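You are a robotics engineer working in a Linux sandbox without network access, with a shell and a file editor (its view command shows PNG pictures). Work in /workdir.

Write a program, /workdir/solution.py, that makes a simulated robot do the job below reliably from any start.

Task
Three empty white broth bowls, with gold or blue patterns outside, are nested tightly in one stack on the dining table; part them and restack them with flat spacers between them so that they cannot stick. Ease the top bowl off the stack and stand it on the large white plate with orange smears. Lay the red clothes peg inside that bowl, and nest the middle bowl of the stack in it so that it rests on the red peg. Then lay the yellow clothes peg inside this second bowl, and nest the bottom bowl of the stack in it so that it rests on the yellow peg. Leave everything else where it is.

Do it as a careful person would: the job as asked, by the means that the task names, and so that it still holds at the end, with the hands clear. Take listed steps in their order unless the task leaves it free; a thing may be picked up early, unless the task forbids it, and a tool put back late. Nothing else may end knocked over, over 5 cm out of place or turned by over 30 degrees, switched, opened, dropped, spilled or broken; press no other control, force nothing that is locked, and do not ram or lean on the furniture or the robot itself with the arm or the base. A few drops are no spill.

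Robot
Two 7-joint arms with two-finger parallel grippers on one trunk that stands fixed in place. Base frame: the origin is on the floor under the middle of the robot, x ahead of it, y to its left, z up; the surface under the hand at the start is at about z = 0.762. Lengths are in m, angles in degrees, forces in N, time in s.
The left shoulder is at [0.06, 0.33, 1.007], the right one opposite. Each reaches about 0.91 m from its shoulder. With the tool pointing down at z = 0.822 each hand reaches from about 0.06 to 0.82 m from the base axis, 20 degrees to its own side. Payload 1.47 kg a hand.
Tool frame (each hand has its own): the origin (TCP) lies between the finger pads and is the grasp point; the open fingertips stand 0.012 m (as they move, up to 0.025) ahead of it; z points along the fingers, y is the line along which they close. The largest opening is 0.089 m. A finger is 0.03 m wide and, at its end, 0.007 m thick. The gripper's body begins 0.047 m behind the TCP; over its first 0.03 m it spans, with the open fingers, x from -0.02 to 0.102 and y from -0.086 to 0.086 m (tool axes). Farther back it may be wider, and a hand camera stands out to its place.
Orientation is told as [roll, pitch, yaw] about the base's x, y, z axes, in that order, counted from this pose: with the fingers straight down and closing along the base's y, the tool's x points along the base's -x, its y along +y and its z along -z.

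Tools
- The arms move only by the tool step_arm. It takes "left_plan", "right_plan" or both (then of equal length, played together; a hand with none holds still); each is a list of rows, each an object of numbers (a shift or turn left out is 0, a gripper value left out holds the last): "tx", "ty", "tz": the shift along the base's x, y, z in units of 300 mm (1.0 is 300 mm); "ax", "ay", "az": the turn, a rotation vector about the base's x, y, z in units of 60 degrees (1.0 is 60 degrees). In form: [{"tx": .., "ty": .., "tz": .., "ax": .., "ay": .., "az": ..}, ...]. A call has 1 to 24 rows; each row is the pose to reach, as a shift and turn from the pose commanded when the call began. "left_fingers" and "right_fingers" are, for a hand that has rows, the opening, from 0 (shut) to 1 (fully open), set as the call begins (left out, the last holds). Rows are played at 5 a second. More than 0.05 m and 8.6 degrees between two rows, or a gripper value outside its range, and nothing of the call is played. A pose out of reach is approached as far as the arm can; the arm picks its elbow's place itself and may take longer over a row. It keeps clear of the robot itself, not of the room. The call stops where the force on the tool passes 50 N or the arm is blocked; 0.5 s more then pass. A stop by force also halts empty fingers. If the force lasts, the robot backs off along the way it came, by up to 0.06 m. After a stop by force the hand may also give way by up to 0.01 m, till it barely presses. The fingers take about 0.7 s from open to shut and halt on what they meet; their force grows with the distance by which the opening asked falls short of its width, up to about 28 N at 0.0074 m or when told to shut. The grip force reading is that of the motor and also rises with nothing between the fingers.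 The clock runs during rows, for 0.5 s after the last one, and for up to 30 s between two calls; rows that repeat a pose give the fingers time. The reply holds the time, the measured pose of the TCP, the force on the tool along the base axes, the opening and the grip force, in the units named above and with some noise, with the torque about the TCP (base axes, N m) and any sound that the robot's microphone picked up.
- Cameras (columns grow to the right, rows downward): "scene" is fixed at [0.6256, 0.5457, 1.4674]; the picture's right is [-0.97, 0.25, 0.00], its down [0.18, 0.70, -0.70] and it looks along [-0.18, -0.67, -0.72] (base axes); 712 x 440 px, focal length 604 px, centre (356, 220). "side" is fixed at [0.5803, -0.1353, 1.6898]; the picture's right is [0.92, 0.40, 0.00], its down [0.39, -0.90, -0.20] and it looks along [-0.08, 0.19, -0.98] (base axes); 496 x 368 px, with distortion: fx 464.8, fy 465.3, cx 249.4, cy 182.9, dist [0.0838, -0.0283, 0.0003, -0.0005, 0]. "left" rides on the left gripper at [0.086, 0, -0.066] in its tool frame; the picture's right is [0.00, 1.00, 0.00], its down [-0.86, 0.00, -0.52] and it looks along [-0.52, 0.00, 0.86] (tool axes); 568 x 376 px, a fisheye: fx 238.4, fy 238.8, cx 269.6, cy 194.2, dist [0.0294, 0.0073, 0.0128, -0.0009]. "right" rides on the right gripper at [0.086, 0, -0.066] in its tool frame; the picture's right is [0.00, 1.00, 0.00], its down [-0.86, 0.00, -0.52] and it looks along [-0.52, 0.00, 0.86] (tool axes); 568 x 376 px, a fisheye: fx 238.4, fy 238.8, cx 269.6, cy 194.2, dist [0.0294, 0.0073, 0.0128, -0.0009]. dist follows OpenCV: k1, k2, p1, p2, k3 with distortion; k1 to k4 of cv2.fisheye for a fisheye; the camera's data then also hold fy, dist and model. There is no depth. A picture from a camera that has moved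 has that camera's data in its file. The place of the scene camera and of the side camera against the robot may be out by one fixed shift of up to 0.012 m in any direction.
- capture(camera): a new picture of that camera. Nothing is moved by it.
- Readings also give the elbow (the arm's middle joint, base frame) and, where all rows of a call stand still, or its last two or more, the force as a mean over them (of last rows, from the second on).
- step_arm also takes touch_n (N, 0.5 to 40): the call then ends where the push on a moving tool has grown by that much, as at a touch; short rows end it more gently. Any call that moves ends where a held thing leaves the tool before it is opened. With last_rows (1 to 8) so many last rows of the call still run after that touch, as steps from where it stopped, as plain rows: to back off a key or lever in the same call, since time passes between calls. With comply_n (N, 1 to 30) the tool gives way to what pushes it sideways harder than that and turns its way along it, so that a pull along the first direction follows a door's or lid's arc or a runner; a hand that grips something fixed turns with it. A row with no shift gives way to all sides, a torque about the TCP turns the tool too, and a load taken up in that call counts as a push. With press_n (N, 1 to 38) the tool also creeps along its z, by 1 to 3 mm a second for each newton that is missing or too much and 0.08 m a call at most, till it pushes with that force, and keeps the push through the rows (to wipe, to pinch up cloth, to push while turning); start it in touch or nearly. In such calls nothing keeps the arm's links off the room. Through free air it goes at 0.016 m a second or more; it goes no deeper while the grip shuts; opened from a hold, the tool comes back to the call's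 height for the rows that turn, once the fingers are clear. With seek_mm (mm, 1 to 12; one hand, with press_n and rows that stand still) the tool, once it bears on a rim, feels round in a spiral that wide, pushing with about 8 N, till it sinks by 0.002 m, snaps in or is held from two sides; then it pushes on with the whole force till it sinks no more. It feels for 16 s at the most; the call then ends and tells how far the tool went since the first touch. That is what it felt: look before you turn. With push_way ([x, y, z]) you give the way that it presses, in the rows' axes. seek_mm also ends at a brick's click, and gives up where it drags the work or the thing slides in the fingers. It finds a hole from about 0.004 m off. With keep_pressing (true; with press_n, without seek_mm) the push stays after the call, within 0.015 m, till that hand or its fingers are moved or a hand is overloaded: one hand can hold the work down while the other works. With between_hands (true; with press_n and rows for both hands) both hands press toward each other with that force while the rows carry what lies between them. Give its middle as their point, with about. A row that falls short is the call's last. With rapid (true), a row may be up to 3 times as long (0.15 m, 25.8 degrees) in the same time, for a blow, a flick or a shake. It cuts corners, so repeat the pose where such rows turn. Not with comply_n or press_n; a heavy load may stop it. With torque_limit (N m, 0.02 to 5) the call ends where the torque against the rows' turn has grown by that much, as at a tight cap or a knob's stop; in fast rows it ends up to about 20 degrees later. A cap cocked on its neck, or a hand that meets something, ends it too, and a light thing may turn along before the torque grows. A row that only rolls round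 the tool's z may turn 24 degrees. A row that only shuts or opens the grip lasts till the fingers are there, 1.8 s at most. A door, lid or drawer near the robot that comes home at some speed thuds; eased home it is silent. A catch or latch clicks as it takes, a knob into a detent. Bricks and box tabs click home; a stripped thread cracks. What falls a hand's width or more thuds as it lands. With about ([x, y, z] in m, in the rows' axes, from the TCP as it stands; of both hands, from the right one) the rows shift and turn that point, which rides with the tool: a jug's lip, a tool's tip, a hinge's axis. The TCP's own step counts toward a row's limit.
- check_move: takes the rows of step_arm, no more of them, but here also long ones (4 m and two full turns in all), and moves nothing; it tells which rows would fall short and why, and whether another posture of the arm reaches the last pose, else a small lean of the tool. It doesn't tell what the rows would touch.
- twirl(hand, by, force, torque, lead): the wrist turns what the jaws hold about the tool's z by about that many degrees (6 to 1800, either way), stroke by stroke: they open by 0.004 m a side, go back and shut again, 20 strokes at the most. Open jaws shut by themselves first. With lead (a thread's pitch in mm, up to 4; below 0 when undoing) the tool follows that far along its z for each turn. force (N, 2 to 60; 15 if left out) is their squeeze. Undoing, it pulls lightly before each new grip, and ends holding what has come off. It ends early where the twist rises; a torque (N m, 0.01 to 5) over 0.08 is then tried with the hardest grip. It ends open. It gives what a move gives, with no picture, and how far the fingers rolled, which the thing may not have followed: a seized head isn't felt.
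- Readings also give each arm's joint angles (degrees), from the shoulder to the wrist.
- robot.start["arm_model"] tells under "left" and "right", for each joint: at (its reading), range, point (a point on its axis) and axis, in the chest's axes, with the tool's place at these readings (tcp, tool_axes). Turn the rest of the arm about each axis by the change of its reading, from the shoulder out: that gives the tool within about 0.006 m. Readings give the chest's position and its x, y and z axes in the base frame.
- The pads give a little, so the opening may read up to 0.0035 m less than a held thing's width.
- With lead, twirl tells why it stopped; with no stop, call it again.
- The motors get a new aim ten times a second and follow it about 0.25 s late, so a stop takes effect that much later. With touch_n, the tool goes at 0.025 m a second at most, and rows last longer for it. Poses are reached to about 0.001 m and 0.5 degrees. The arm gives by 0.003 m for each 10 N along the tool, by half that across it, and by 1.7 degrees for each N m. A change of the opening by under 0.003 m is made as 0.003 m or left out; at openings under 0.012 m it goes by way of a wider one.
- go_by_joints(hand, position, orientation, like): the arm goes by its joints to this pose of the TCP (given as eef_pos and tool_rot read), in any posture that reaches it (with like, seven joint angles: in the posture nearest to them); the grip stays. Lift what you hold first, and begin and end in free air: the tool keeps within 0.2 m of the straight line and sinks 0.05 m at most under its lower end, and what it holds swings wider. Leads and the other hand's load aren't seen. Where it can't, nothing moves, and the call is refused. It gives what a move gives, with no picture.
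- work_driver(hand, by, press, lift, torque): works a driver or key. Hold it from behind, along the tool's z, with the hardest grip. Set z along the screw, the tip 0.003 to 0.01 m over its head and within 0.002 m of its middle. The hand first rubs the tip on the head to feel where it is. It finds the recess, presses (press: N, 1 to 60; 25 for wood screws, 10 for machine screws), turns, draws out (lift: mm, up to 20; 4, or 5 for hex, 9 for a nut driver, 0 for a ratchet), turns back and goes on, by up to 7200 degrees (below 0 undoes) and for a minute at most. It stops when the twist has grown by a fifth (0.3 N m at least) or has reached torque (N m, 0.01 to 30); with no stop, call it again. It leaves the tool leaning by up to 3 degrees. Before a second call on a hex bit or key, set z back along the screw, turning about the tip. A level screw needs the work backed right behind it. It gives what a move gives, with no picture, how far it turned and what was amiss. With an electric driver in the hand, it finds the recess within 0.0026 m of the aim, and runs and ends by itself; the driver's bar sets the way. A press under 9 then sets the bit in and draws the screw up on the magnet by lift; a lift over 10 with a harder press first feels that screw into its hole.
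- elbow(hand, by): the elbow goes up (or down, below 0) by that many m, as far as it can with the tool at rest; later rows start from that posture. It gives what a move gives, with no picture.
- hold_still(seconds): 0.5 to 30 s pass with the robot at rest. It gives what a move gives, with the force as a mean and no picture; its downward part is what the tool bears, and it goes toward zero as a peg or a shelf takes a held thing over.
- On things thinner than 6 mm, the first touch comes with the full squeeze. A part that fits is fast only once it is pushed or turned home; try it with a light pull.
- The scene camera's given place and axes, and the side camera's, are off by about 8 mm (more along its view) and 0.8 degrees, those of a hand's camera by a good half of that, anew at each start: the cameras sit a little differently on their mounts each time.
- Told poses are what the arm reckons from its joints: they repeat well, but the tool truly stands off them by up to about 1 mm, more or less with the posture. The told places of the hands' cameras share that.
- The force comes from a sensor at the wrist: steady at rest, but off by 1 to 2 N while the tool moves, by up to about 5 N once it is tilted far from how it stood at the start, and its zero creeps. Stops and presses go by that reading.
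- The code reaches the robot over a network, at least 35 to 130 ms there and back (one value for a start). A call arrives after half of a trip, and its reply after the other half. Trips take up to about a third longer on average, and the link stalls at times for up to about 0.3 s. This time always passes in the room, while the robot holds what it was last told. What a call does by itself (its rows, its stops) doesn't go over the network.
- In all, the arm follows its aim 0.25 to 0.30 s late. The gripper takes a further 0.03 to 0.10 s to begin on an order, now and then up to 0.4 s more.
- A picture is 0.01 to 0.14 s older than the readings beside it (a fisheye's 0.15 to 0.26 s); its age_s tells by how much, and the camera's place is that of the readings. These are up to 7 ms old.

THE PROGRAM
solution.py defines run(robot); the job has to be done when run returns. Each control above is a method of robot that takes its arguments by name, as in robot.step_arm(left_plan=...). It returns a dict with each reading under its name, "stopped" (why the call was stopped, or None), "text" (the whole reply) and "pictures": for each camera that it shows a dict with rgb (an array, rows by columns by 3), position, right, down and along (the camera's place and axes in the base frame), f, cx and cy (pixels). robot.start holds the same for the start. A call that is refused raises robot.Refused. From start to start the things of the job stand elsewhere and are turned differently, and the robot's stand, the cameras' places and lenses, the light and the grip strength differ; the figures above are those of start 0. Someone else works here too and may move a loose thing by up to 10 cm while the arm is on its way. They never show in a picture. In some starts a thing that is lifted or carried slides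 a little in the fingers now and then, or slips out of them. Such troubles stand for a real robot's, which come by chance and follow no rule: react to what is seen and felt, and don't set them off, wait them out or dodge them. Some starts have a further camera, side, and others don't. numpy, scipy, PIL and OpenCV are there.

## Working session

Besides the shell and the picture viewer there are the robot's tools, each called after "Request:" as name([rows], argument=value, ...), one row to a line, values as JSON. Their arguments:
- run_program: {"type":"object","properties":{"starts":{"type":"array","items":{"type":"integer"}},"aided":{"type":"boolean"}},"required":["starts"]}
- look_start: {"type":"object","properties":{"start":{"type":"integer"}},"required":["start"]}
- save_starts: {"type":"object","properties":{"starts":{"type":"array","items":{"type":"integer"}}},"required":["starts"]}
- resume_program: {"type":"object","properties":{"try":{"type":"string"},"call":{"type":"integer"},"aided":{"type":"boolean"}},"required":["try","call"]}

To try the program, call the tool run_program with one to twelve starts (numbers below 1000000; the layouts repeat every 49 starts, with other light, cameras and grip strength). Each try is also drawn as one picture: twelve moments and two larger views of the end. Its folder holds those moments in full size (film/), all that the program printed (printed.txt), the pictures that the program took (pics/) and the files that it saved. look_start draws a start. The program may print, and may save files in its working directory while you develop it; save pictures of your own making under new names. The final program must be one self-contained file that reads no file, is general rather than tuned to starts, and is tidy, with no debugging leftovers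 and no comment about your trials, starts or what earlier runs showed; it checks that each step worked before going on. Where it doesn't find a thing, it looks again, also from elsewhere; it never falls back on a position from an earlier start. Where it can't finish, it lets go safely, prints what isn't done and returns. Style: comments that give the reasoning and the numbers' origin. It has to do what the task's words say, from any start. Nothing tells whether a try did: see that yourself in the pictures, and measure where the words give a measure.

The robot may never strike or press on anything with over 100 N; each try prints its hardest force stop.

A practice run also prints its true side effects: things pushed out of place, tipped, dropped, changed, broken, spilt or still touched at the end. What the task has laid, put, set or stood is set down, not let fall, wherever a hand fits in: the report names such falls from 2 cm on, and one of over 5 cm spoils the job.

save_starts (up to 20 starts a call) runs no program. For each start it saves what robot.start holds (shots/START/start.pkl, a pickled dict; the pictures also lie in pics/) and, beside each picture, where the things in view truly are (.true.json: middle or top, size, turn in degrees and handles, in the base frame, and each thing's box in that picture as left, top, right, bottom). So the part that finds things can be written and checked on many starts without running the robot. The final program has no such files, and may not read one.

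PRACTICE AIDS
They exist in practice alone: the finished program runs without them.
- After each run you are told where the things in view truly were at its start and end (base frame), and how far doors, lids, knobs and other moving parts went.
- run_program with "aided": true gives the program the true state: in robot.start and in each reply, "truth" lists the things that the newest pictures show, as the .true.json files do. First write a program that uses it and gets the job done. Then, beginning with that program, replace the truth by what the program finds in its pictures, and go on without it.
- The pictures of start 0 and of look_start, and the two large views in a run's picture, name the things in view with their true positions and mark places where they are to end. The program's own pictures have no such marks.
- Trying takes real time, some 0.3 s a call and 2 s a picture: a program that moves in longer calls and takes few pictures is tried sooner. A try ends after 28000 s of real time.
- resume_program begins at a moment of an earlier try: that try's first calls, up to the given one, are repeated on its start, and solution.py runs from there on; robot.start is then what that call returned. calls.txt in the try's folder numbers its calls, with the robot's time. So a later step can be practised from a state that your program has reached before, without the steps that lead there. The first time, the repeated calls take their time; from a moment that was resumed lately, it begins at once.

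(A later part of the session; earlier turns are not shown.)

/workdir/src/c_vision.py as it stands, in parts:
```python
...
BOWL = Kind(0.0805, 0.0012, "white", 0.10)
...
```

Request:
run_program(starts=[5,9,17,23,24,29,30,14], aided=true)

```text
start 5: the program ran to its end; ended at 1004 s after 581 calls; force stops 0; side effects: none; picture: runs/022_start5/film.png
truly, at the start (base frame, m): broth bowl middle [0.59, -0.12, 0.821], turned -90.0 degrees; plate middle [0.61, 0.105, 0.771], turned -90.0 degrees; clothes peg middle [0.857, 0.218, 0.766], turned -13.0 degrees; broth bowl middle [0.59, -0.12, 0.81], turned -90.0 degrees; clothes peg middle [0.472, 0.043, 0.766], turned 16.0 degrees; broth bowl middle [0.59, -0.12, 0.798], turned -90.0 degrees; remote power button middle [0.586, -0.28, 0.781], slid to -0.0 (shut 0.0, open 0.002); remote channel button middle [0.605, -0.316, 0.781], slid to -0.0 (shut 0.0, open 0.002); remote control middle [0.615, -0.335, 0.77], turned 28.0 degrees; remote number one button middle [0.62, -0.348, 0.781], slid to -0.0 (shut 0.0, open 0.002); saucer middle [0.735, -0.035, 0.771], turned -90.0 degrees; mug middle [0.753, 0.207, 0.815], turned -80.0 degrees; teaspoon middle [0.78, -0.119, 0.765], turned -20.0 degrees
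truly, at the end (base frame, m): broth bowl middle [0.628, 0.113, 0.802], turned -101.0 degrees; plate middle [0.61, 0.105, 0.771], turned -90.0 degrees; clothes peg middle [0.63, 0.115, 0.783], turned 43.0 degrees; broth bowl middle [0.63, 0.114, 0.824], turned -88.0 degrees; clothes peg middle [0.629, 0.115, 0.806], turned 38.0 degrees; broth bowl middle [0.63, 0.114, 0.846], turned -85.0 degrees; remote channel button middle [0.605, -0.316, 0.781], slid to -0.0 (shut 0.0, open 0.002); remote number one button middle [0.62, -0.348, 0.781], slid to -0.0 (shut 0.0, open 0.002); remote power button middle [0.586, -0.28, 0.781], slid to -0.0 (shut 0.0, open 0.002); remote number two button middle [0.63, -0.367, 0.781], slid to -0.0 (shut 0.0, open 0.002); remote number three button middle [0.64, -0.385, 0.781], slid to -0.0 (shut 0.0, open 0.002); remote control middle [0.615, -0.335, 0.77], turned 28.0 degrees; mug middle [0.753, 0.207, 0.815], turned -80.0 degrees
truly, parts that move: remote power button slides from 0 (shut) to 2 (open) mm: -0 at the start, -0 to -0 on the way, -0 at the end; remote channel button slides from 0 (shut) to 2 (open) mm: -0 at the start, -0 to -0 on the way, -0 at the end; remote number one button slides from 0 (shut) to 2 (open) mm: -0 at the start, -0 to -0 on the way, -0 at the end; remote number two button slides from 0 (shut) to 2 (open) mm: -0 at the start, -0 to -0 on the way, -0 at the end; remote number three button slides from 0 (shut) to 2 (open) mm: -0 at the start, -0 to -0 on the way, -0 at the end
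While trying to stand the top bowl on the plate: dropped on purpose.
While trying to nest the middle bowl on the red peg: dropped on purpose.
While trying to nest the middle bowl on the red peg: the fingers didn't shut on one rim.
While trying to nest the middle bowl on the red peg: the bowl's seat is no longer where it was seen.
While trying to nest the bottom bowl on the yellow peg: dropped on purpose.
Done: the three bowls stand on the plate with a peg between each pair.

start 9: the program ran to its end; ended at 697 s after 424 calls; force stops 0; side effects: none; picture: runs/022_start9/film.png
truly, at the start (base frame, m): broth bowl middle [0.59, -0.12, 0.821], turned -90.0 degrees; plate middle [0.61, 0.105, 0.771], turned -90.0 degrees; clothes peg middle [0.797, 0.1, 0.766], turned 92.0 degrees; broth bowl middle [0.59, -0.12, 0.81], turned -90.0 degrees; clothes peg middle [0.48, 0.01, 0.766], turned -90.0 degrees; broth bowl middle [0.59, -0.12, 0.798], turned -90.0 degrees; remote power button middle [0.586, -0.28, 0.781], slid to -0.0 (shut 0.0, open 0.002); remote channel button middle [0.605, -0.316, 0.781], slid to -0.0 (shut 0.0, open 0.002); remote control middle [0.615, -0.335, 0.77], turned 28.0 degrees; remote number one button middle [0.62, -0.348, 0.781], slid to -0.0 (shut 0.0, open 0.002); mug middle [0.753, 0.207, 0.815], turned -80.0 degrees; remote number two button middle [0.63, -0.367, 0.781], slid to -0.0 (shut 0.0, open 0.002); remote number three button middle [0.639, -0.386, 0.781], slid to -0.0 (shut 0.0, open 0.002); saucer middle [0.735, -0.035, 0.771], turned -90.0 degrees
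truly, at the end (base frame, m): broth bowl middle [0.613, 0.123, 0.802], turned -76.0 degrees; plate middle [0.61, 0.105, 0.771], turned -90.0 degrees; clothes peg middle [0.614, 0.122, 0.784], turned 128.0 degrees; broth bowl middle [0.613, 0.124, 0.825], turned -86.0 degrees; clothes peg middle [0.613, 0.124, 0.806], turned -88.0 degrees; broth bowl middle [0.614, 0.125, 0.847], turned -91.0 degrees; remote channel button middle [0.605, -0.316, 0.781], slid to -0.0 (shut 0.0, open 0.002); remote number one button middle [0.62, -0.348, 0.781], slid to -0.0 (shut 0.0, open 0.002); remote power button middle [0.586, -0.28, 0.781], slid to -0.0 (shut 0.0, open 0.002); remote number two button middle [0.63, -0.367, 0.781], slid to -0.0 (shut 0.0, open 0.002); remote number three button middle [0.639, -0.386, 0.781], slid to -0.0 (shut 0.0, open 0.002); remote control middle [0.615, -0.335, 0.77], turned 28.0 degrees; mug middle [0.753, 0.207, 0.815], turned -80.0 degrees
truly, parts that move: remote power button slides from 0 (shut) to 2 (open) mm: -0 at the start, -0 to -0 on the way, -0 at the end; remote channel button slides from 0 (shut) to 2 (open) mm: -0 at the start, -0 to -0 on the way, -0 at the end; remote number one button slides from 0 (shut) to 2 (open) mm: -0 at the start, -0 to -0 on the way, -0 at the end; remote number two button slides from 0 (shut) to 2 (open) mm: -0 at the start, -0 to -0 on the way, -0 at the end; remote number three button slides from 0 (shut) to 2 (open) mm: -0 at the start, -0 to -0 on the way, -0 at the end
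While trying to stand the top bowl on the plate: dropped on purpose.
While trying to nest the middle bowl on the red peg: dropped on purpose.
While trying to nest the bottom bowl on the yellow peg: dropped on purpose.
Done: the three bowls stand on the plate with a peg between each pair.

start 17: the program ran to its end; ended at 1859 s after 1142 calls; force stops 0; side effects: used plate was pushed out of place; picture: runs/022_start17/film.png
truly, at the start (base frame, m): broth bowl middle [0.54, -0.12, 0.821], turned -90.0 degrees; plate middle [0.56, 0.105, 0.771], turned -90.0 degrees; clothes peg middle [0.786, 0.252, 0.766], turned 162.0 degrees; broth bowl middle [0.54, -0.12, 0.81], turned -90.0 degrees; clothes peg middle [0.424, 0.057, 0.766], turned 143.0 degrees; broth bowl middle [0.54, -0.12, 0.798], turned -90.0 degrees; remote power button middle [0.536, -0.28, 0.781], slid to -0.0 (shut 0.0, open 0.002); remote channel button middle [0.555, -0.316, 0.781], slid to -0.0 (shut 0.0, open 0.002); remote control middle [0.565, -0.335, 0.77], turned 28.0 degrees; remote number one button middle [0.57, -0.348, 0.781], slid to -0.0 (shut 0.0, open 0.002); mug middle [0.703, 0.207, 0.815], turned -80.0 degrees; remote number two button middle [0.58, -0.367, 0.781], slid to -0.0 (shut 0.0, open 0.002); saucer middle [0.685, -0.035, 0.771], turned -90.0 degrees; remote number three button middle [0.589, -0.386, 0.781], slid to -0.0 (shut 0.0, open 0.002); teaspoon middle [0.73, -0.119, 0.765], turned -20.0 degrees
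truly, at the end (base frame, m): broth bowl middle [0.563, 0.249, 0.802], turned -75.0 degrees; plate middle [0.57, 0.218, 0.771], turned -90.0 degrees; clothes peg middle [0.565, 0.247, 0.782], turned -150.0 degrees; broth bowl middle [0.564, 0.248, 0.825], turned -53.0 degrees; clothes peg middle [0.561, 0.251, 0.805], turned 163.0 degrees; broth bowl middle [0.562, 0.25, 0.846], turned -90.0 degrees; remote number one button middle [0.57, -0.348, 0.781], slid to -0.0 (shut 0.0, open 0.002); remote channel button middle [0.555, -0.316, 0.781], slid to -0.0 (shut 0.0, open 0.002); remote number two button middle [0.58, -0.367, 0.781], slid to -0.0 (shut 0.0, open 0.002); remote number three button middle [0.589, -0.386, 0.781], slid to -0.0 (shut 0.0, open 0.002); remote power button middle [0.536, -0.28, 0.781], slid to -0.0 (shut 0.0, open 0.002); remote control middle [0.565, -0.335, 0.77], turned 28.0 degrees; mug middle [0.704, 0.207, 0.815], turned -81.0 degrees
truly, parts that move: remote power button slides from 0 (shut) to 2 (open) mm: -0 at the start, -0 to -0 on the way, -0 at the end; remote channel button slides from 0 (shut) to 2 (open) mm: -0 at the start, -0 to -0 on the way, -0 at the end; remote number one button slides from 0 (shut) to 2 (open) mm: -0 at the start, -0 to -0 on the way, -0 at the end; remote number two button slides from 0 (shut) to 2 (open) mm: -0 at the start, -0 to -0 on the way, -0 at the end; remote number three button slides from 0 (shut) to 2 (open) mm: -0 at the start, -0 to -0 on the way, -0 at the end
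While trying to stand the top bowl on the plate: dropped on purpose.
While trying to nest the middle bowl on the red peg: dropped on purpose.
While trying to nest the middle bowl on the red peg: the load slipped out of the fingers.
While trying to nest the bottom bowl on the yellow peg: dropped on purpose.
While trying to nest the bottom bowl on the yellow peg: the load slipped out of the fingers.
While trying to nest the bottom bowl on the yellow peg: the right hand didn't get where it was sent (stopped in row 1 (right hand): the held thing left the tool; the commanded pose is now the measured one).
While trying to nest the middle bowl on the red peg: the load slipped out of the fingers.
While trying to nest the middle bowl on the red peg: the fingers didn't shut on one rim.
While trying to nest the middle bowl on the red peg: the bowl's seat is no longer where it was seen.
While trying to nest the middle bowl on the red peg: the load slipped out of the fingers.
While trying to nest the bottom bowl on the yellow peg: the load slipped out of the fingers.
Done: the three bowls stand on the plate with a peg between each pair.

start 23: the program ran to its end; ended at 905 s after 520 calls; force stops 0; side effects: none; picture: runs/022_start23/film.png
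truly, at the start (base frame, m): broth bowl middle [0.59, -0.07, 0.821], turned -90.0 degrees; plate middle [0.61, 0.155, 0.771], turned -90.0 degrees; clothes peg middle [0.92, 0.281, 0.766], turned 61.0 degrees; broth bowl middle [0.59, -0.07, 0.81], turned -90.0 degrees; clothes peg middle [0.478, 0.018, 0.766], turned -152.0 degrees; broth bowl middle [0.59, -0.07, 0.798], turned -90.0 degrees; remote power button middle [0.586, -0.23, 0.781], slid to -0.0 (shut 0.0, open 0.002); remote channel button middle [0.605, -0.266, 0.781], slid to -0.0 (shut 0.0, open 0.002); remote control middle [0.615, -0.285, 0.77], turned 28.0 degrees; remote number one button middle [0.62, -0.298, 0.781], slid to -0.0 (shut 0.0, open 0.002); remote number two button middle [0.63, -0.317, 0.781], slid to -0.0 (shut 0.0, open 0.002); saucer middle [0.735, 0.015, 0.771], turned -90.0 degrees; mug middle [0.753, 0.257, 0.815], turned -80.0 degrees; teaspoon middle [0.78, -0.069, 0.765], turned -20.0 degrees
truly, at the end (base frame, m): broth bowl middle [0.606, 0.158, 0.802], turned -83.0 degrees; plate middle [0.61, 0.154, 0.771], turned -90.0 degrees; clothes peg middle [0.603, 0.157, 0.782], turned 130.0 degrees; broth bowl middle [0.603, 0.156, 0.823], turned -121.0 degrees; clothes peg middle [0.604, 0.157, 0.803], turned 149.0 degrees; broth bowl middle [0.604, 0.161, 0.844], turned -84.0 degrees; remote number one button middle [0.62, -0.298, 0.781], slid to -0.0 (shut 0.0, open 0.002); remote number two button middle [0.63, -0.317, 0.781], slid to -0.0 (shut 0.0, open 0.002); remote number three button middle [0.639, -0.336, 0.781], slid to -0.0 (shut 0.0, open 0.002); remote channel button middle [0.605, -0.266, 0.781], slid to -0.0 (shut 0.0, open 0.002); remote power button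 middle [0.586, -0.23, 0.781], slid to -0.0 (shut 0.0, open 0.002); remote control middle [0.615, -0.285, 0.77], turned 28.0 degrees; mug middle [0.753, 0.257, 0.815], turned -80.0 degrees
truly, parts that move: remote power button slides from 0 (shut) to 2 (open) mm: -0 at the start, -0 to -0 on the way, -0 at the end; remote channel button slides from 0 (shut) to 2 (open) mm: -0 at the start, -0 to -0 on the way, -0 at the end; remote number one button slides from 0 (shut) to 2 (open) mm: -0 at the start, -0 to -0 on the way, -0 at the end; remote number two button slides from 0 (shut) to 2 (open) mm: -0 at the start, -0 to -0 on the way, -0 at the end; remote number three button slides from 0 (shut) to 2 (open) mm: -0 at the start, -0 to -0 on the way, -0 at the end
While trying to stand the top bowl on the plate: dropped on purpose.
While trying to nest the middle bowl on the red peg: dropped on purpose.
While trying to nest the bottom bowl on the yellow peg: dropped on purpose.
Done: the three bowls stand on the plate with a peg between each pair.

start 24: the program ran to its end; ended at 661 s after 394 calls; force stops 0; side effects: none; picture: runs/022_start24/film.png
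truly, at the start (base frame, m): broth bowl middle [0.59, -0.12, 0.821], turned -90.0 degrees; plate middle [0.61, 0.105, 0.771], turned -90.0 degrees; clothes peg middle [0.906, 0.268, 0.766], turned 18.0 degrees; broth bowl middle [0.59, -0.12, 0.81], turned -90.0 degrees; clothes peg middle [0.48, 0.01, 0.766], turned -90.0 degrees; broth bowl middle [0.59, -0.12, 0.798], turned -90.0 degrees; remote power button middle [0.586, -0.28, 0.781], slid to -0.0 (shut 0.0, open 0.002); remote channel button middle [0.605, -0.316, 0.781], slid to -0.0 (shut 0.0, open 0.002); remote control middle [0.615, -0.335, 0.77], turned 28.0 degrees; remote number one button middle [0.62, -0.348, 0.781], slid to -0.0 (shut 0.0, open 0.002); remote number two button middle [0.63, -0.367, 0.781], slid to -0.0 (shut 0.0, open 0.002); remote number three button middle [0.639, -0.386, 0.781], slid to -0.0 (shut 0.0, open 0.002); saucer middle [0.735, -0.035, 0.771], turned -90.0 degrees; mug middle [0.753, 0.207, 0.815], turned -80.0 degrees; teaspoon middle [0.78, -0.119, 0.765], turned -20.0 degrees
truly, at the end (base frame, m): broth bowl middle [0.611, 0.107, 0.802], turned -92.0 degrees; plate middle [0.61, 0.105, 0.771], turned -90.0 degrees; clothes peg middle [0.611, 0.105, 0.784], turned 81.0 degrees; broth bowl middle [0.613, 0.107, 0.825], turned -89.0 degrees; clothes peg middle [0.614, 0.108, 0.806], turned -98.0 degrees; broth bowl middle [0.612, 0.111, 0.847], turned -89.0 degrees; remote channel button middle [0.605, -0.316, 0.781], slid to -0.0 (shut 0.0, open 0.002); remote number one button middle [0.62, -0.348, 0.781], slid to -0.0 (shut 0.0, open 0.002); remote power button middle [0.586, -0.28, 0.781], slid to -0.0 (shut 0.0, open 0.002); remote number two button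 middle [0.63, -0.367, 0.781], slid to -0.0 (shut 0.0, open 0.002); remote number three button middle [0.639, -0.386, 0.781], slid to -0.0 (shut 0.0, open 0.002); remote control middle [0.615, -0.335, 0.77], turned 28.0 degrees; mug middle [0.753, 0.207, 0.815], turned -80.0 degrees
truly, parts that move: remote power button slides from 0 (shut) to 2 (open) mm: -0 at the start, -0 to -0 on the way, -0 at the end; remote channel button slides from 0 (shut) to 2 (open) mm: -0 at the start, -0 to -0 on the way, -0 at the end; remote number one button slides from 0 (shut) to 2 (open) mm: -0 at the start, -0 to -0 on the way, -0 at the end; remote number two button slides from 0 (shut) to 2 (open) mm: -0 at the start, -0 to -0 on the way, -0 at the end; remote number three button slides from 0 (shut) to 2 (open) mm: -0 at the start, -0 to -0 on the way, -0 at the end
While trying to stand the top bowl on the plate: dropped on purpose.
While trying to nest the middle bowl on the red peg: dropped on purpose.
While trying to nest the bottom bowl on the yellow peg: dropped on purpose.
Done: the three bowls stand on the plate with a peg between each pair.

start 29: the program ran to its end; ended at 925 s after 524 calls; force stops 0; side effects: none; picture: runs/022_start29/film.png
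truly, at the start (base frame, m): broth bowl middle [0.59, -0.07, 0.821], turned -90.0 degrees; plate middle [0.61, 0.155, 0.771], turned -90.0 degrees; clothes peg middle [0.855, 0.303, 0.766], turned -148.0 degrees; broth bowl middle [0.59, -0.07, 0.81], turned -90.0 degrees; clothes peg middle [0.48, 0.06, 0.766], turned -90.0 degrees; broth bowl middle [0.59, -0.07, 0.798], turned -90.0 degrees; remote power button middle [0.586, -0.23, 0.781], slid to -0.0 (shut 0.0, open 0.002); remote channel button middle [0.605, -0.266, 0.781], slid to -0.0 (shut 0.0, open 0.002); remote number one button middle [0.62, -0.298, 0.781], slid to -0.0 (shut 0.0, open 0.002); remote control middle [0.615, -0.285, 0.77], turned 28.0 degrees; remote number two button middle [0.63, -0.317, 0.781], slid to -0.0 (shut 0.0, open 0.002); remote number three button middle [0.639, -0.336, 0.781], slid to -0.0 (shut 0.0, open 0.002); mug middle [0.753, 0.257, 0.815], turned -80.0 degrees
truly, at the end (base frame, m): broth bowl middle [0.611, 0.157, 0.802], turned -108.0 degrees; plate middle [0.61, 0.155, 0.771], turned -90.0 degrees; clothes peg middle [0.613, 0.164, 0.784], turned -107.0 degrees; broth bowl middle [0.61, 0.164, 0.825], turned -103.0 degrees; clothes peg middle [0.607, 0.165, 0.805], turned -80.0 degrees; broth bowl middle [0.607, 0.159, 0.846], turned -105.0 degrees; remote number one button middle [0.62, -0.298, 0.781], slid to -0.0 (shut 0.0, open 0.002); remote number two button middle [0.63, -0.317, 0.781], slid to -0.0 (shut 0.0, open 0.002); remote number three button middle [0.639, -0.336, 0.781], slid to -0.0 (shut 0.0, open 0.002); remote channel button middle [0.605, -0.266, 0.781], slid to -0.0 (shut 0.0, open 0.002); remote power button middle [0.586, -0.23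, 0.781], slid to -0.0 (shut 0.0, open 0.002); remote control middle [0.615, -0.285, 0.77], turned 28.0 degrees; mug middle [0.753, 0.257, 0.815], turned -80.0 degrees
truly, parts that move: remote power button slides from 0 (shut) to 2 (open) mm: -0 at the start, -0 to -0 on the way, -0 at the end; remote channel button slides from 0 (shut) to 2 (open) mm: -0 at the start, -0 to -0 on the way, -0 at the end; remote number one button slides from 0 (shut) to 2 (open) mm: -0 at the start, -0 to -0 on the way, -0 at the end; remote number two button slides from 0 (shut) to 2 (open) mm: -0 at the start, -0 to -0 on the way, -0 at the end; remote number three button slides from 0 (shut) to 2 (open) mm: -0 at the start, -0 to -0 on the way, -0 at the end
While trying to stand the top bowl on the plate: dropped on purpose.
While trying to nest the middle bowl on the red peg: dropped on purpose.
While trying to nest the bottom bowl on the yellow peg: the bowl is no longer where it was seen.
While trying to nest the bottom bowl on the yellow peg: dropped on purpose.
Done: the three bowls stand on the plate with a peg between each pair.

start 30: the program ran to its end; ended at 1153 s after 657 calls; force stops 0; side effects: none; picture: runs/022_start30/film.png
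truly, at the start (base frame, m): broth bowl middle [0.59, -0.12, 0.821], turned -90.0 degrees; plate middle [0.61, 0.105, 0.771], turned -90.0 degrees; clothes peg middle [0.835, 0.146, 0.766], turned -6.0 degrees; broth bowl middle [0.59, -0.12, 0.81], turned -90.0 degrees; clothes peg middle [0.48, 0.01, 0.766], turned -90.0 degrees; broth bowl middle [0.59, -0.12, 0.798], turned -90.0 degrees; remote power button middle [0.586, -0.28, 0.781], slid to -0.0 (shut 0.0, open 0.002); remote channel button middle [0.605, -0.316, 0.781], slid to -0.0 (shut 0.0, open 0.002); remote control middle [0.615, -0.335, 0.77], turned 28.0 degrees; remote number one button middle [0.62, -0.348, 0.781], slid to -0.0 (shut 0.0, open 0.002); mug middle [0.753, 0.207, 0.815], turned -80.0 degrees; remote number two button middle [0.63, -0.367, 0.781], slid to -0.0 (shut 0.0, open 0.002); remote number three button middle [0.639, -0.386, 0.781], slid to -0.0 (shut 0.0, open 0.002); saucer middle [0.735, -0.035, 0.771], turned -90.0 degrees; teaspoon middle [0.78, -0.119, 0.765], turned -20.0 degrees
truly, at the end (base frame, m): broth bowl middle [0.611, 0.109, 0.802], turned -88.0 degrees; plate middle [0.61, 0.105, 0.771], turned -90.0 degrees; clothes peg middle [0.608, 0.108, 0.782], turned -49.0 degrees; broth bowl middle [0.608, 0.11, 0.823], turned -126.0 degrees; clothes peg middle [0.609, 0.11, 0.803], turned -77.0 degrees; broth bowl middle [0.611, 0.113, 0.844], turned -90.0 degrees; remote channel button middle [0.605, -0.316, 0.781], slid to -0.0 (shut 0.0, open 0.002); remote number one button middle [0.62, -0.348, 0.781], slid to -0.0 (shut 0.0, open 0.002); remote power button middle [0.586, -0.28, 0.781], slid to -0.0 (shut 0.0, open 0.002); remote number two button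 middle [0.63, -0.367, 0.781], slid to -0.0 (shut 0.0, open 0.002); remote number three button middle [0.639, -0.386, 0.781], slid to -0.0 (shut 0.0, open 0.002); remote control middle [0.615, -0.335, 0.77], turned 28.0 degrees; mug middle [0.753, 0.207, 0.815], turned -80.0 degrees
truly, parts that move: remote power button slides from 0 (shut) to 2 (open) mm: -0 at the start, -0 to -0 on the way, -0 at the end; remote channel button slides from 0 (shut) to 2 (open) mm: -0 at the start, -0 to -0 on the way, -0 at the end; remote number one button slides from 0 (shut) to 2 (open) mm: -0 at the start, -0 to -0 on the way, -0 at the end; remote number two button slides from 0 (shut) to 2 (open) mm: -0 at the start, -0 to -0 on the way, -0 at the end; remote number three button slides from 0 (shut) to 2 (open) mm: -0 at the start, -0 to -0 on the way, -0 at the end
While trying to stand the top bowl on the plate: dropped on purpose.
While trying to nest the middle bowl on the red peg: dropped on purpose.
While trying to nest the middle bowl on the red peg: the load slipped out of the fingers.
While trying to nest the middle bowl on the red peg: the fingers didn't shut on one rim.
While trying to nest the bottom bowl on the yellow peg: dropped on purpose.
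Done: the three bowls stand on the plate with a peg between each pair.

start 14: the program ran to its end; ended at 1326 s after 739 calls; force stops 0; side effects: none; picture: runs/022_start14/film.png
truly, at the start (base frame, m): broth bowl middle [0.59, -0.12, 0.821], turned -90.0 degrees; plate middle [0.61, 0.105, 0.771], turned -90.0 degrees; clothes peg middle [0.87, 0.251, 0.766], turned 81.0 degrees; broth bowl middle [0.59, -0.12, 0.81], turned -90.0 degrees; clothes peg middle [0.477, -0.014, 0.766], turned -20.0 degrees; broth bowl middle [0.59, -0.12, 0.798], turned -90.0 degrees; mug middle [0.753, 0.207, 0.815], turned -80.0 degrees; remote power button middle [0.586, -0.28, 0.781], slid to -0.0 (shut 0.0, open 0.002); remote channel button middle [0.605, -0.316, 0.781], slid to -0.0 (shut 0.0, open 0.002); saucer middle [0.735, -0.035, 0.771], turned -90.0 degrees; remote control middle [0.615, -0.335, 0.77], turned 28.0 degrees; remote number one button middle [0.62, -0.348, 0.781], slid to -0.0 (shut 0.0, open 0.002)
truly, at the end (base frame, m): broth bowl middle [0.619, 0.137, 0.802], turned -90.0 degrees; plate middle [0.611, 0.107, 0.771], turned -89.0 degrees; clothes peg middle [0.62, 0.142, 0.783], turned 91.0 degrees; broth bowl middle [0.619, 0.141, 0.824], turned -48.0 degrees; clothes peg middle [0.618, 0.145, 0.805], turned 4.0 degrees; broth bowl middle [0.62, 0.14, 0.846], turned -157.0 degrees; remote channel button middle [0.605, -0.316, 0.781], slid to -0.0 (shut 0.0, open 0.002); remote number one button middle [0.62, -0.348, 0.781], slid to -0.0 (shut 0.0, open 0.002); remote power button middle [0.586, -0.28, 0.781], slid to -0.0 (shut 0.0, open 0.002); remote number two button middle [0.63, -0.367, 0.781], slid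 to -0.0 (shut 0.0, open 0.002); remote number three button middle [0.639, -0.386, 0.781], slid to -0.0 (shut 0.0, open 0.002); remote control middle [0.615, -0.335, 0.77], turned 28.0 degrees; mug middle [0.753, 0.207, 0.815], turned -80.0 degrees
truly, parts that move: remote power button slides from 0 (shut) to 2 (open) mm: -0 at the start, -0 to -0 on the way, -0 at the end; remote channel button slides from 0 (shut) to 2 (open) mm: -0 at the start, -0 to -0 on the way, -0 at the end; remote number one button slides from 0 (shut) to 2 (open) mm: -0 at the start, -0 to -0 on the way, -0 at the end; remote number two button slides from 0 (shut) to 2 (open) mm: -0 at the start, -0 to -0 on the way, -0 at the end; remote number three button slides from 0 (shut) to 2 (open) mm: -0 at the start, -0 to -0 on the way, -0 at the end
While trying to stand the top bowl on the plate: dropped on purpose.
While trying to nest the middle bowl on the red peg: dropped on purpose.
While trying to nest the bottom bowl on the yellow peg: dropped on purpose.
While trying to nest the bottom bowl on the yellow peg: the load slipped out of the fingers.
While trying to nest the bottom bowl on the yellow peg: the right hand didn't get where it was sent (stopped in row 1 (right hand): the force on the tool changed by as much as was asked; the commanded pose now lies on the row's line, as far along as the tool got).
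While trying to lay the yellow peg in the second bowl: the bowl is no longer where it was seen.
Done: the three bowls stand on the plate with a peg between each pair.
```

```bash
cd /workdir; sed 's/ P\[.*L\[/ L[/; s/ M\[.*//; s/stopped in //; s/; the commanded[^]]*\]//; s/plate e[^ ]* mug [^ ]* [0-9]*//' runs/022_start17/log.txt | grep -v -E "^ +(red|yellow)|overhang|fit #|pinch|touch" | cut -c1-215 | sed -n 1,200p
```

```text
  26 SCENE #0+6 e[-0.6,-0.7,-0.7]t0.4/0  | B[540,-120,821]t0y-90 B[540,-120,810]t0y-90 B[540,-120,798]t0y-90 L[560,105,771]
  26 MOVE BOWL step 0
       plan r c1.0 cl24 lean20 w27 at[539,-202,872] -90.0 1 0.0085
  51   shut 0.0076 [1.3 0.6 0.1]
  54   taken w 0.0081 F [ 0.4  0.2 -2.1] rib -90.0
  64   shut 0.0 [0.1 0.  0. ]
  64 DROPPED share 0.23 B[537,-127,821]t1y-92 B[536,-128,810]t0y-92 B[536,-128,798]t0y-92 L[560,105,771]
  64 TROUBLE dropped on purpose | B[537,-127,821]t1y-92 B[536,-128,810]t0y-92 B[536,-128,798]t0y-92 L[560,105,771]
  90 SCENE #9+6 e[-0.7,-0.9,-0.1]t1.1/1  | B[537,-127,821]t1y-92 B[536,-128,810]t0y-92 B[536,-128,798]t0y-92 L[560,105,771]
  90 MOVE BOWL step 0
       plan l c1.3 cl24 lean20 w27 at[536,-46,872] 90.0 -1 0.0085
 116   shut 0.0076 [ 0.6  0.  -0.2]
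 119   taken w 0.0076 F [ 0.1  0.5 -3.2] rib 90.0
       to l c0.0 cl24 lean20 w27 at[560,187,852]
 127   carried z 0.9472 w 0.0076 B[561,107,898]t0y-91 B[536,-128,810]t0y-93 B[536,-128,798]t0y-93 L[560,105,771]
 168 SCENE #21+6 e[-1.1,-0.7,-0.8]t0.8/0 e[-0.6,0.7,-0.2]t0.2/0  | B[561,105,802]t0y-91 B[536,-128,810]t0y-93 B[536,-128,798]t0y-93 L[560,105,771]
 168 MOVE PEG step 1
 199   shut 0.014 [ 0.3 -0.1  3. ]
 199   taken w 0.014 B[561,105,802]t0y-91 B[536,-128,810]t0y-93 B[536,-128,798]t0y-93 L[560,105,771]
       to l c2.5 cl24 lean48 w24 at[772,307,790]
 201   carried z 0.8113 w 0.014 B[561,105,802]t0y-91 B[536,-128,810]t0y-93 B[536,-128,798]t0y-93 L[560,105,771]
 234 SCENE #27+6 e[-1.0,-0.6,-0.5]t0.8/0 e[-0.5,0.8,-0.2]t0.3/0  | B[561,105,802]t0y-91 B[536,-128,810]t0y-93 B[536,-128,798]t0y-93 L[560,105,771]
 234 MOVE PEG step 1
 263   shut 0.014 [-0.3 -0.1  0.2]
 263   taken w 0.014 B[561,105,802]t0y-91 B[536,-128,810]t0y-93 B[536,-128,798]t0y-93 L[560,105,771]
       to l c1.1 cl16 lean24 w24 at[561,106,813]
 268   carried z 0.9152 w 0.014 B[561,105,802]t0y-91 B[536,-128,810]t0y-93 B[536,-128,798]t0y-93 L[560,105,771]
 305 SCENE #35+6 e[-1.0,-0.7,-0.7]t0.8/0 e[-0.4,0.7,-0.1]t0.2/0  | B[561,105,802]t0y-91 B[536,-128,810]t0y-93 B[536,-128,798]t0y-93 L[560,105,771]
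 305 MOVE BOWL step 2
       plan r c1.0 cl24 lean20 w27 at[535,-210,861] 270.0 1 0.0085
 328   shut 0.0076 [-0.1  0.   0.2]
 331   taken w 0.0076 F [ 0.4  0.4 -2.6] rib 270.0
 342   shut 0.0 [-0.1  0.   0.1]
 342 DROPPED share 0.55 B[551,82,815]t45y-81 B[543,33,825]t15y-90 B[535,-128,798]t0y-93 L[560,105,771]
 342 TROUBLE dropped on purpose | B[551,82,815]t45y-81 B[543,33,825]t15y-90 B[535,-128,798]t0y-93 L[560,105,771]
 369 SCENE #44+6 e[-0.1,-1.0,0.1]t0.1/0  | B[551,82,815]t45y-81 B[543,33,825]t15y-90 B[535,-128,798]t0y-93 L[560,105,771]
 369 TROUBLE not all bowls are in sight | B[551,82,815]t45y-81 B[543,33,825]t15y-90 B[535,-128,798]t0y-93 L[560,105,771]
 396 SCENE #44+11 e[-0.2,-0.2,-0.5]t14.9/15 e[0.0,-0.9,-0.1]t0.3/0  | B[551,82,815]t45y-81 B[543,33,825]t15y-90 B[535,-128,798]t0y-93 L[560,105,771]
 396 MOVE BOWL step 2
       plan r c-2.2 cl24 lean6 w27 at[584,-19,892] 306.0 1 0.012
 442   shut 0.0076 [ 0.5 -0.6  0. ]
 446   taken w 0.0076 F [ 0.1  0.5 -1.6] rib 306.0
       to r c0.3 cl24 lean19 w27 at[613,-154,857]
 452   carried z 0.9368 w 0.0076 B[560,117,802]t0y-90 B[537,-127,889]t1y-54 B[535,-128,798]t0y-93 L[560,105,771] 
 489 SCENE #60+6 e[-0.7,-0.1,-0.7]t0.4/0 e[-0.1,0.6,-0.7]t0.6/0  | B[560,117,802]t0y-90 B[536,-129,810]t0y-58 B[536,-129,798]t0y-93 L[560,105,771]
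 489 MOVE PEG step 1
       slide l c0.5 cl15 lean16 w0 at[557,101,814] [0,15,0]
 510   shut 0.0 [0.3 0.2 0.2]
 520   slid B[560,117,802]t0y-90 B[536,-129,810]t0y-58 B[536,-129,798]t0y-93 L[560,105,771]
 546 SCENE #66+6 e[-0.8,-0.0,-0.8]t0.3/0 e[-0.2,0.6,-0.9]t0.6/0  | B[560,117,802]t0y-90 B[536,-129,810]t0y-58 B[536,-129,798]t0y-93 L[560,105,771]
 546 MOVE PEG step 1
 572   shut 0.014 [-0.1 -0.2  0.3]
 572   taken w 0.014 B[560,117,802]t0y-90 B[536,-129,810]t0y-58 B[536,-129,798]t0y-93 L[560,105,771]
       to l c0.1 cl16 lean12 w24 at[561,115,805]
 575   carried z 0.8504 w 0.014 B[560,117,802]t0y-90 B[536,-129,810]t0y-58 B[536,-129,798]t0y-93 L[560,105,771]
 610 SCENE #74+6 e[-0.8,-0.0,-0.8]t0.3/0 e[-0.3,0.6,-0.9]t0.4/0  | B[560,117,802]t0y-90 B[536,-129,810]t0y-58 B[536,-129,798]t0y-93 L[560,105,771]
 610 MOVE BOWL step 2
       plan r c1.0 cl24 lean20 w27 at[535,-211,861] 270.0 1 0.0085
 634   shut 0.0073 [-0.3  0.2  0.2]
 637   taken w 0.0076 F [ 0.   0.5 -2.1] rib 270.0
       to r c0.0 cl24 lean21 w27 at[560,37,875]
 644   carried z 0.9418 w 0.0087 B[572,249,802]t0y-89 B[560,96,856]t28y-55 B[537,-134,798]t0y-94 L[571,216,771]
 646 TROUBLE the bowl's seat is no longer where it was seen | B[572,249,802]t0y-89 B[560,96,855]t28y-55 B[537,-134,798]t0y-94 L[571,216,771]
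       to r c0.0 cl24 lean21 w27 at[535,-209,861]
 653   ! right [535,-200,941] [0.4 0.2 0.6] row 18 (right hand): the held thing left the tool B[572,250,802]t0y-89 B[541,-131,810]t0y-42 B[541,-131,798]t0y-78 L[571,216,771]
 653 TROUBLE the load slipped out of the fingers | B[572,250,802]t0y-89 B[541,-131,810]t0y-42 B[541,-131,798]t0y-78 L[571,216,771]
 679 SCENE #86+6 e[-0.8,-0.8,-0.9]t0.7/0 e[-0.7,0.7,-1.1]t0.2/0  | B[572,250,802]t0y-89 B[541,-131,810]t0y-42 B[541,-131,798]t0y-78 L[571,216,771]
 679 MOVE BOWL step 2
       plan l c1.3 cl24 lean20 w27 at[541,-49,861] 450.0 -1 0.0085
 705   shut 0.0028 [-0.5 -0.9 -0.1]
 712   shut 0.0073 [ 1.2  0.2 -0.2]
 715   taken w 0.0076 F [ 0.1  0.4 -2.8] rib 468.0
       to l c0.1 cl24 lean21 w27 at[571,333,874]
 725   carried z 0.9405 w 0.0076 B[572,250,802]t0y-89 B[572,252,885]t3y-56 B[540,-134,798]t0y-77 L[571,216,771]
 765 SCENE #99+6 e[-0.4,1.4,-1.5]t3.8/4 e[-0.3,-0.4,0.0]t0.3/0  | B[572,249,802]t0y-89 B[572,249,825]t4y-56 B[540,-134,798]t0y-77 L[571,216,771]
 765 MOVE PEG step 3
 790   shut 0.014 [0.1 0.  0.5]
 790   taken w 0.014 B[572,249,802]t0y-89 B[572,249,825]t4y-56 B[540,-134,798]t0y-77 L[571,216,771]
       to l c0.4 cl15 lean4 w24 at[571,254,826]
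 794   carried z 0.9102 w 0.014 B[572,249,802]t0y-89 B[572,249,825]t4y-56 B[540,-134,798]t0y-77 L[571,216,771]
 830 SCENE #107+6 e[-0.6,0.9,-0.9]t4.7/5 e[-0.2,-0.3,0.1]t0.3/0  | B[572,249,802]t0y-89 B[572,249,824]t5y-55 B[540,-134,798]t0y-77 L[571,216,771]
 830 MOVE BOWL step 4
       plan r c1.2 cl24 lean20 w27 at[565,-211,847] 648.0 1 0.012
 855   shut 0.0073 [ 0.2 -0.1 -0.3]
 858   taken w 0.0073 F [ 0.6  0.  -2.8] rib 648.0
 865   ! right [567,-82,966] [0.5 0.  0.1]  ['heard: thud'] B[572,249,802]t0y-89 B[572,249,824]t5y-55 B[553,-71,805]t10y-83 L[571,216,771]
 869   shut 0.0 [-0.2  0.   0.1]
 869 DROPPED share 0.22 B[572,249,802]t0y-89 B[572,249,824]t5y-55 B[551,-78,798]t0y-83 L[571,216,771]
 869 TROUBLE dropped on purpose | B[572,249,802]t0y-89 B[572,249,824]t5y-55 B[551,-78,798]t0y-83 L[571,216,771]
 897 SCENE #116+6 e[-0.7,1.0,-1.0]t4.7/5 e[-1.1,-0.1,-0.3]t0.4/0  | B[572,249,802]t0y-89 B[572,249,824]t5y-55 B[551,-78,798]t0y-83 L[571,216,771]
 897 MOVE BOWL step 2
       plan r c-0.3 cl17 lean16 w27 at[545,176,880] 972.0 1 0.0085
 921   shut 0.0031 [ 0.1 -0.6  0.1]
 930   shut 0.0076 [-0.1 -0.8  0.1]
 933   taken w 0.0076 F [ 0.4  0.4 -2.1] rib 990.0
       to r c0.0 cl24 lean20 w27 at[571,167,872]
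 937   carried z 0.92 w 0.0076 B[570,250,802]t0y-87 B[573,249,872]t1y-53 B[551,-78,798]t0y-83 L[571,216,771]
 978 SCENE #129+6 e[-0.6,0.7,-1.1]t4.8/5 e[-1.1,-0.0,-0.3]t0.4/0  | B[570,250,802]t0y-87 B[570,250,824]t5y-51 B[551,-78,798]t0y-83 L[571,216,771]
 978 MOVE BOWL step 4
       plan r c1.2 cl24 lean20 w27 at[525,-155,847] 972.0 1 0.012
1002   shut 0.0045 [-0.3  0.3  0. ]
1010   shut 0.0076 [ 0.1  0.2 -0.1]
1014   taken w 0.0076 F [ 0.4  0.1 -2.3] rib 958.0
       to r c0.0 cl24 lean19 w27 at[521,188,893]
1019   ! right [513,-48,965] [0.5 0.4 0.8] row 10 (right hand): the held thing left the tool B[570,250,802]t0y-87 B[570,250,824]t5y-51 B[485,-101,805]t14y-78 L[571,216,771]
1019 TROUBLE the load slipped out of the fingers | B[570,250,802]t0y-87 B[570,250,824]t5y-51 B[485,-101,805]t14y-78 L[571,216,771]
1047 SCENE #139+6 e[-0.6,0.6,-1.1]t4.8/5 e[-1.1,-0.6,0.5]t0.3/0  | B[570,250,802]t0y-87 B[570,250,824]t5y-51 B[497,-102,798]t0y-59 L[571,216,771]
1047 MOVE BOWL step 2
       plan r c-0.8 cl17 lean15 w27 at[574,173,881] 994.0 1 0.0085
1071   shut 0.0081 [ 0.1 -1.7  0.1]
1074   taken w 0.0081 F [ 0.7 -0.1 -2.2] rib 994.0
       to r c0.0 cl24 lean20 w27 at[571,169,872]
1078   carried z 0.9192 w 0.0081 B[570,250,802]t0y-86 B[572,250,869]t0y-55 B[497,-102,798]t0y-59 L[571,216,771]
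1118 SCENE #151+6 e[-0.7,0.8,-1.1]t2.4/2 e[-1.0,-0.6,0.6]t0.3/0  | B[570,250,802]t0y-86 B[568,253,826]t2y-52 B[497,-102,798]t0y-59 L[571,216,771]
1118 MOVE BOWL step 4
       plan r c1.0 cl24 lean20 w27 at[501,-183,847] 994.0 1 0.012
1143   shut 0.0056 [-0.3  0.4 -0.2]
1149   shut 0.0076 [-0.5 -0.2  0.2]
1152   taken w 0.0076 F [ 0.9  0.6 -2.3] rib 983.0
       to r c0.0 cl24 lean19 w27 at[569,174,894]
1163   carried z 0.9668 w 0.0073 B[570,250,802]t0y-86 B[568,253,826]t2y-52 B[570,252,906]t7y-62 L[571,216,771]
1167   ! right [567,170,956] [1.  0.5 0.3] row 1 (right hand): the held thing left the tool B[570,250,802]t0y-86 B[567,252,826]t2y-51 B[568,233,857]t32y-49 L[571,216,771]
1167 TROUBLE the right hand didn't get where it was sent (row 1 (right hand): the held thing left the toolt0y-86 B[567,252,826]t2y-51 B[568,233,857]t32y-49 L[571,216,771]
1194 SCENE #163+6 plate None mug [700,225] 279 | B[570,250,802]t0y-86 B[567,252,826]t2y-51 B[568,233,857]t32y-49 L[571,216,771]
1194 TROUBLE the plate isn't in sight | B[570,250,802]t0y-86 B[567,252,826]t2y-51 B[568,233,857]t32y-49 L[571,216,771]
1220 SCENE #163+11 e[-0.5,-0.7,-1.1]t31.5/32  | B[570,250,802]t0y-86 B[567,252,826]t2y-51 B[568,233,857]t32y-49 L[571,216,771]
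1220 MOVE BOWL step 4
       plan l c-1.4 cl24 lean12 w27 at[559,189,939] 983.0 1 0.012
1264   shut 0.0059 [ 0.9 -1.2  0.1]
1271   shut 0.0076 [ 1.2 -2.1  0. ]
1276   taken w 0.0076 F [ 0.  -0.2 -1.7] rib 993.0
       to l c0.8 cl24 lean19 w27 at[441,-161,845]
1285   carried z 0.9616 w 0.0076 B[569,250,802]t0y-86 B[566,252,826]t2y-51 B[497,-104,911]t2y-93 L[571,217,771] 
1326 SCENE #180+6 e[-0.1,1.2,-1.4]t1.7/2 e[-0.2,0.1,0.5]t0.2/0  | B[569,250,802]t0y-86 B[566,252,826]t2y-51 B[496,-103,798]t0y-93 L[571,217,771]
1326 MOVE BOWL step 2
       plan l c1.2 cl17 lean18 w27 at[511,195,878] 1307.0 1 0.0085
1349   shut 0.0036 [ 1.3 -1.   0.1]
1357   shut 0.0076 [ 0.2  0.4 -0.3]
1360   taken w 0.0084 F [ 0.3  0.  -1.3] rib 1324.0
       to l c0.0 cl24 lean33 w27 at[519,178,874]
1363   ! left [529,178,935] [0.  0.5 0.7] row 3 (left hand): the held thing left the tool B[568,248,802]t0y-82 B[557,230,835]t28y-45 B[496,-103,798]t0y-93 L[571,217,771]
1363 TROUBLE the load slipped out of the fingers | B[568,248,802]t0y-82 B[557,230,835]t28y-45 B[496,-103,798]t0y-93 L[571,217,771]
1388 SCENE #190+6 e[-0.2,-0.1,0.5]t0.3/0 plate None mug [701,224] 278 | B[568,248,802]t0y-82 B[557,230,835]t28y-45 B[496,-103,798]t0y-93 L[571,217,771]
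1388 TROUBLE the plate isn't in sight | B[568,248,802]t0y-82 B[557,230,835]t28y-45 B[496,-103,798]t0y-93 L[571,217,771]
1415 SCENE #190+11 e[0.2,0.4,-0.9]t28.1/28 e[-0.2,0.0,0.1]t0.4/0  | B[568,248,802]t0y-82 B[557,230,835]t28y-45 B[496,-103,798]t0y-93 L[571,217,771]
1415 MOVE BOWL step 2
       plan l c-1.1 cl24 lean10 w27 at[560,180,913] 983.0 1 0.012
1459   shut 0.0028 [ 0.2  0.3 -0.1]
1466   shut 0.0 [0.2 0.2 0.2]
1468 TROUBLE the fingers didn't shut on one rim | B[562,248,802]t0y-81 B[562,246,823]t7y-45 B[496,-103,798]t0y-93 L[570,217,771]
1495 SCENE #204+6 e[-0.1,1.4,-0.8]t6.2/7 e[-0.4,0.0,0.3]t0.3/0  | B[562,248,802]t0y-81 B[562,246,823]t7y-45 B[496,-103,798]t0y-93 L[570,217,771]
1495 MOVE BOWL step 2
       plan r c-1.0 cl21 lean15 w27 at[550,172,881] 983.0 -1 0.0085
1518   shut 0.0031 [ 1.1 -1.2 -0.1]
1526   shut 0.0081 [ 0.  -1.6  0.1]
1529   taken w 0.0076 F [ 1.   0.1 -3. ] rib 1001.0
       to r c0.2 cl24 lean20 w27 at[571,166,872]
1533   carried z 0.92 w 0.0081 B[562,248,802]t0y-80 B[570,247,871]t1y-55 B[496,-103,798]t0y-93 L[570,217,771]
1535 TROUBLE the bowl's seat is no longer where it was seen | B[562,248,802]t0y-80 B[570,247,871]t1y-55 B[496,-103,798]t0y-93 L[570,217,771]
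       to r c0.7 cl24 lean20 w27 at[439,-164,859]
1544   carried z 0.9385 w 0.0081 B[562,248,802]t0y-80 B[493,-103,890]t0y-98 B[496,-103,798]t0y-93 L[570,217,771]
1583 SCENE #219+6 e[-0.6,-0.6,0.5]t1.3/1 e[-0.9,1.4,-0.9]t0.2/0  | B[562,248,802]t0y-80 B[494,-105,810]t1y-99 B[495,-105,798]t0y-97 L[570,217,771]
1583 MOVE BOWL step 2
       plan l c1.2 cl24 lean20 w27 at[504,-24,861] 1163.0 -1 0.0085
1608   shut 0.0076 [ 0.3 -0.9 -0.2]
1611   taken w 0.0081 F [ 0.4  0.3 -2.8] rib 1163.0
       to l c0.0 cl24 lean22 w27 at[561,332,875]
1619   ! left [558,315,942] [ 0.1  0.4 -0.2] row 24 (left hand): the held thing left the tool B[564,249,802]t0y-76 B[565,247,823]t6y-80 B[493,-105,798]t0y-100 L[570,218,771]
1619 TROUBLE the load slipped out of the fingers | B[564,249,802]t0y-76 B[565,247,823]t6y-80 B[493,-105,798]t0y-100 L[570,218,771]
1644 SCENE #228+6 e[-0.7,-0.2,0.5]t0.3/0 e[-0.0,0.7,-0.8]t5.9/6  | B[564,249,802]t0y-76 B[565,247,823]t6y-80 B[493,-105,798]t0y-100 L[570,218,771]
1644 MOVE BOWL step 2
       plan l c-0.3 cl20 lean14 w27 at[601,180,882] 1379.0 1 0.0085
1667   shut 0.0031 [ 0.1 -0.5  0.2]
1675   shut 0.0076 [ 0.5  0.  -0.3]
1678   taken w 0.0076 F [ 0.2  0.4 -2.1] rib 1361.0
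       to l c0.3 cl24 lean20 w27 at[611,181,874]
1684   carried z 0.9192 w 0.0081 B[563,249,802]t0y-75 B[564,248,867]t1y-53 B[493,-105,798]t0y-100 L[570,218,771]
1722 SCENE #241+6 e[-0.9,-0.2,0.4]t0.3/0 e[-0.2,1.3,-1.4]t1.6/2  | B[563,249,802]t0y-75 B[563,249,826]t2y-54 B[493,-105,798]t0y-100 L[570,218,771]
1722 MOVE BOWL step 4
       plan r c1.0 cl24 lean20 w27 at[482,-185,847] 1343.0 1 0.012
1746   shut 0.0076 [-0.7 -0.2  0.1]
1749   taken w 0.0076 F [ 0.6 -0.6 -3. ] rib 1343.0
       to r c0.0 cl24 lean19 w27 at[562,169,895]
1752   ! right [483,-186,919] [ 0.6 -0.6 -0.6] row 4 (right hand): the held thing left the tool B[563,249,802]t0y-75 B[563,249,826]t2y-54 B[490,-131,798]t0y-101 L[570,218,771]
1752 TROUBLE the load slipped out of the fingers | B[563,249,802]t0y-75 B[563,249,826]t2y-54 B[490,-131,798]t0y-101 L[570,218,771]
1776 SCENE #250+6 e[-0.2,0.1,0.7]t0.3/0 e[-0.2,1.3,-1.3]t1.5/2  | B[563,249,802]t0y-75 B[563,249,826]t2y-54 B[490,-131,798]t0y-101 L[570,218,771]
1776 MOVE BOWL step 4
       plan l c1.3 cl24 lean20 w27 at[499,-50,847] 1523.0 -1 0.012
1801   shut 0.0067 [ 0.5 -0.3  0.3]
1807   shut 0.0076 [-0.1  0.2  0.6]
1810   taken w 0.0076 F [ 0.1 -0.1 -2.6] rib 1516.0
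       to l c0.1 cl24 lean19 w27 at[562,331,896]
1821   carried z 0.9622 w 0.0081 B[563,249,802]t0y-75 B[563,249,826]t2y-54 B[562,251,913]t1y-90 L[570,218,771]
1858 SCENE #263+6 e[-0.1,1.2,-1.2]t5.2/5  | B[563,249,802]t0y-75 B[564,248,825]t3y-53 B[562,250,846]t5y-90 L[570,218,771]
1858 END 3624s real B[563,249,802]t0y-75 B[564,248,825]t3y-53 B[562,250,846]t5y-90 L[570,218,771]
```

```bash
cd /workdir && cat > /tmp/st.py <<'E'
import glob,re
for run in sorted(glob.glob('runs/01[2-9]_*')+glob.glob('runs/02*')):
    try: L=open(run+'/log.txt').read().split('\n')
    except: continue
    out=[]; kind=None; depth=None
    for i,l in enumerate(L):
        if 'MOVE BOWL' in l: kind='B'
        if 'MOVE PEG' in l: kind='p'
        if ' plan ' in l: depth=l.split()[-1]
        m=re.match(r' *(\d+) +taken w ([\d.]+)',l)
        if m:
            t0=int(m.group(1)); ev='.'
            for k in L[i+1:]:
                if 'SCENE' in k or ' END' in k: break
                if 'DROPPED' in k: ev='d'; break
                if 'left the tool' in k or 'slipped' in k: ev=f'X{int(k.split()[0])-t0}'; break
                mm=re.search(r'carried z [\d.]+ w ([\d.]+)',k)
                if mm and kind=='B':
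                    B=re.findall(r'B\[(-?\d+),(-?\d+),(-?\d+)\]t(\d+)',k)
                    if B:
                        b=max(B,key=lambda b:int(b[2]))
                        if int(b[3])>3: ev=f's{b[3]}'
            out.append((('D' if depth=='0.012' else 'B') if kind=='B' else 'p')+ev)
    if any('X' in o or 's' in o for o in out): print(run[5:],' '.join(out))
    else: print(run[5:],'-',len(out),end=' | ')
E
python /tmp/st.py
```

```text
012_start1 - 0 | 012_start2 - 0 | 012_start22 - 0 | 012_start25 - 0 | 012_start27 - 0 | 012_start3 - 0 | 012_start32 - 0 | 012_start38 - 0 | 012_start39 - 0 | 012_start4 - 0 | 012_start46 - 0 | 012_start5 - 0 | 013_start1 - 6 | 013_start3 - 5 | 014_start13 - 5 | 014_start22 - 2 | 014_start4 - 7 | 014_start47 - 0 | 018_start22 - 5 | 018_start39 - 6 | 018_start4 - 6 | 018_start47 B. p. BX8 B. p. D.
019_start1 - 6 | 019_start10 BX0 B. p. p. Bs6 p. D.
019_start13 - 5 | 019_start20 - 5 | 019_start21 - 5 | 019_start25 BX15 B. p. p. B. p. p. D.
019_start27 Bs4 p. p. B. p. D.
019_start33 B. p. p. Bs7 p. D.
019_start35 Bs8 p. p. BX4 B. p. D.
019_start42 - 5 | 019_start46 - 6 | 019_start82 - 6 | 020_start0 - 1 | 020_start13 - 1 | 020_start15 - 8 | 020_start18 Bd BX3 B. p. Bd B. p. Dd
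020_start2 - 8 | 020_start28 - 4 | 020_start3 - 1 | 020_start34 - 1 | 020_start36 - 1 | 020_start41 - 1 | 020_start7 - 1 | 020_start8 - 1 | 021_start11 - 8 | 021_start12 Bd D. p. p. Bd D. p. Dd DX3 D.
021_start14 BX5 D. p. p. Dd Bs8 p. BX3 D. p. Dd DX5 D. D.
021_start16 - 9 | 021_start17 - 5 | 021_start23 - 5 | 021_start24 - 1 | 021_start26 - 11 | 021_start29 - 15 | 021_start30 Bd D. p. p. Bd Bs4 BX6
021_start5 - 5 | 021_start9 - 5 | 022_start14 BX6 D. p. p. Dd D. p. Dd DX7 DX11 D. p. D.
022_start17 Bd B. p. p. Bd D. p. BX16 B. p. Dd B. DX5 B. DX15 D. BX3 B. BX8 B. DX3 D.
022_start23 Bd D. p. p. Bd D. p. Bs6 p. Dd D.
022_start24 - 9 | 022_start29 - 10 | 022_start30 BX4 B. p. p. Bd D. p. BX3 B. p. Dd D.
022_start5 Bd B. p. p. Bd Bs4 B. p. Dd D.
022_start9 - 9 | 
```

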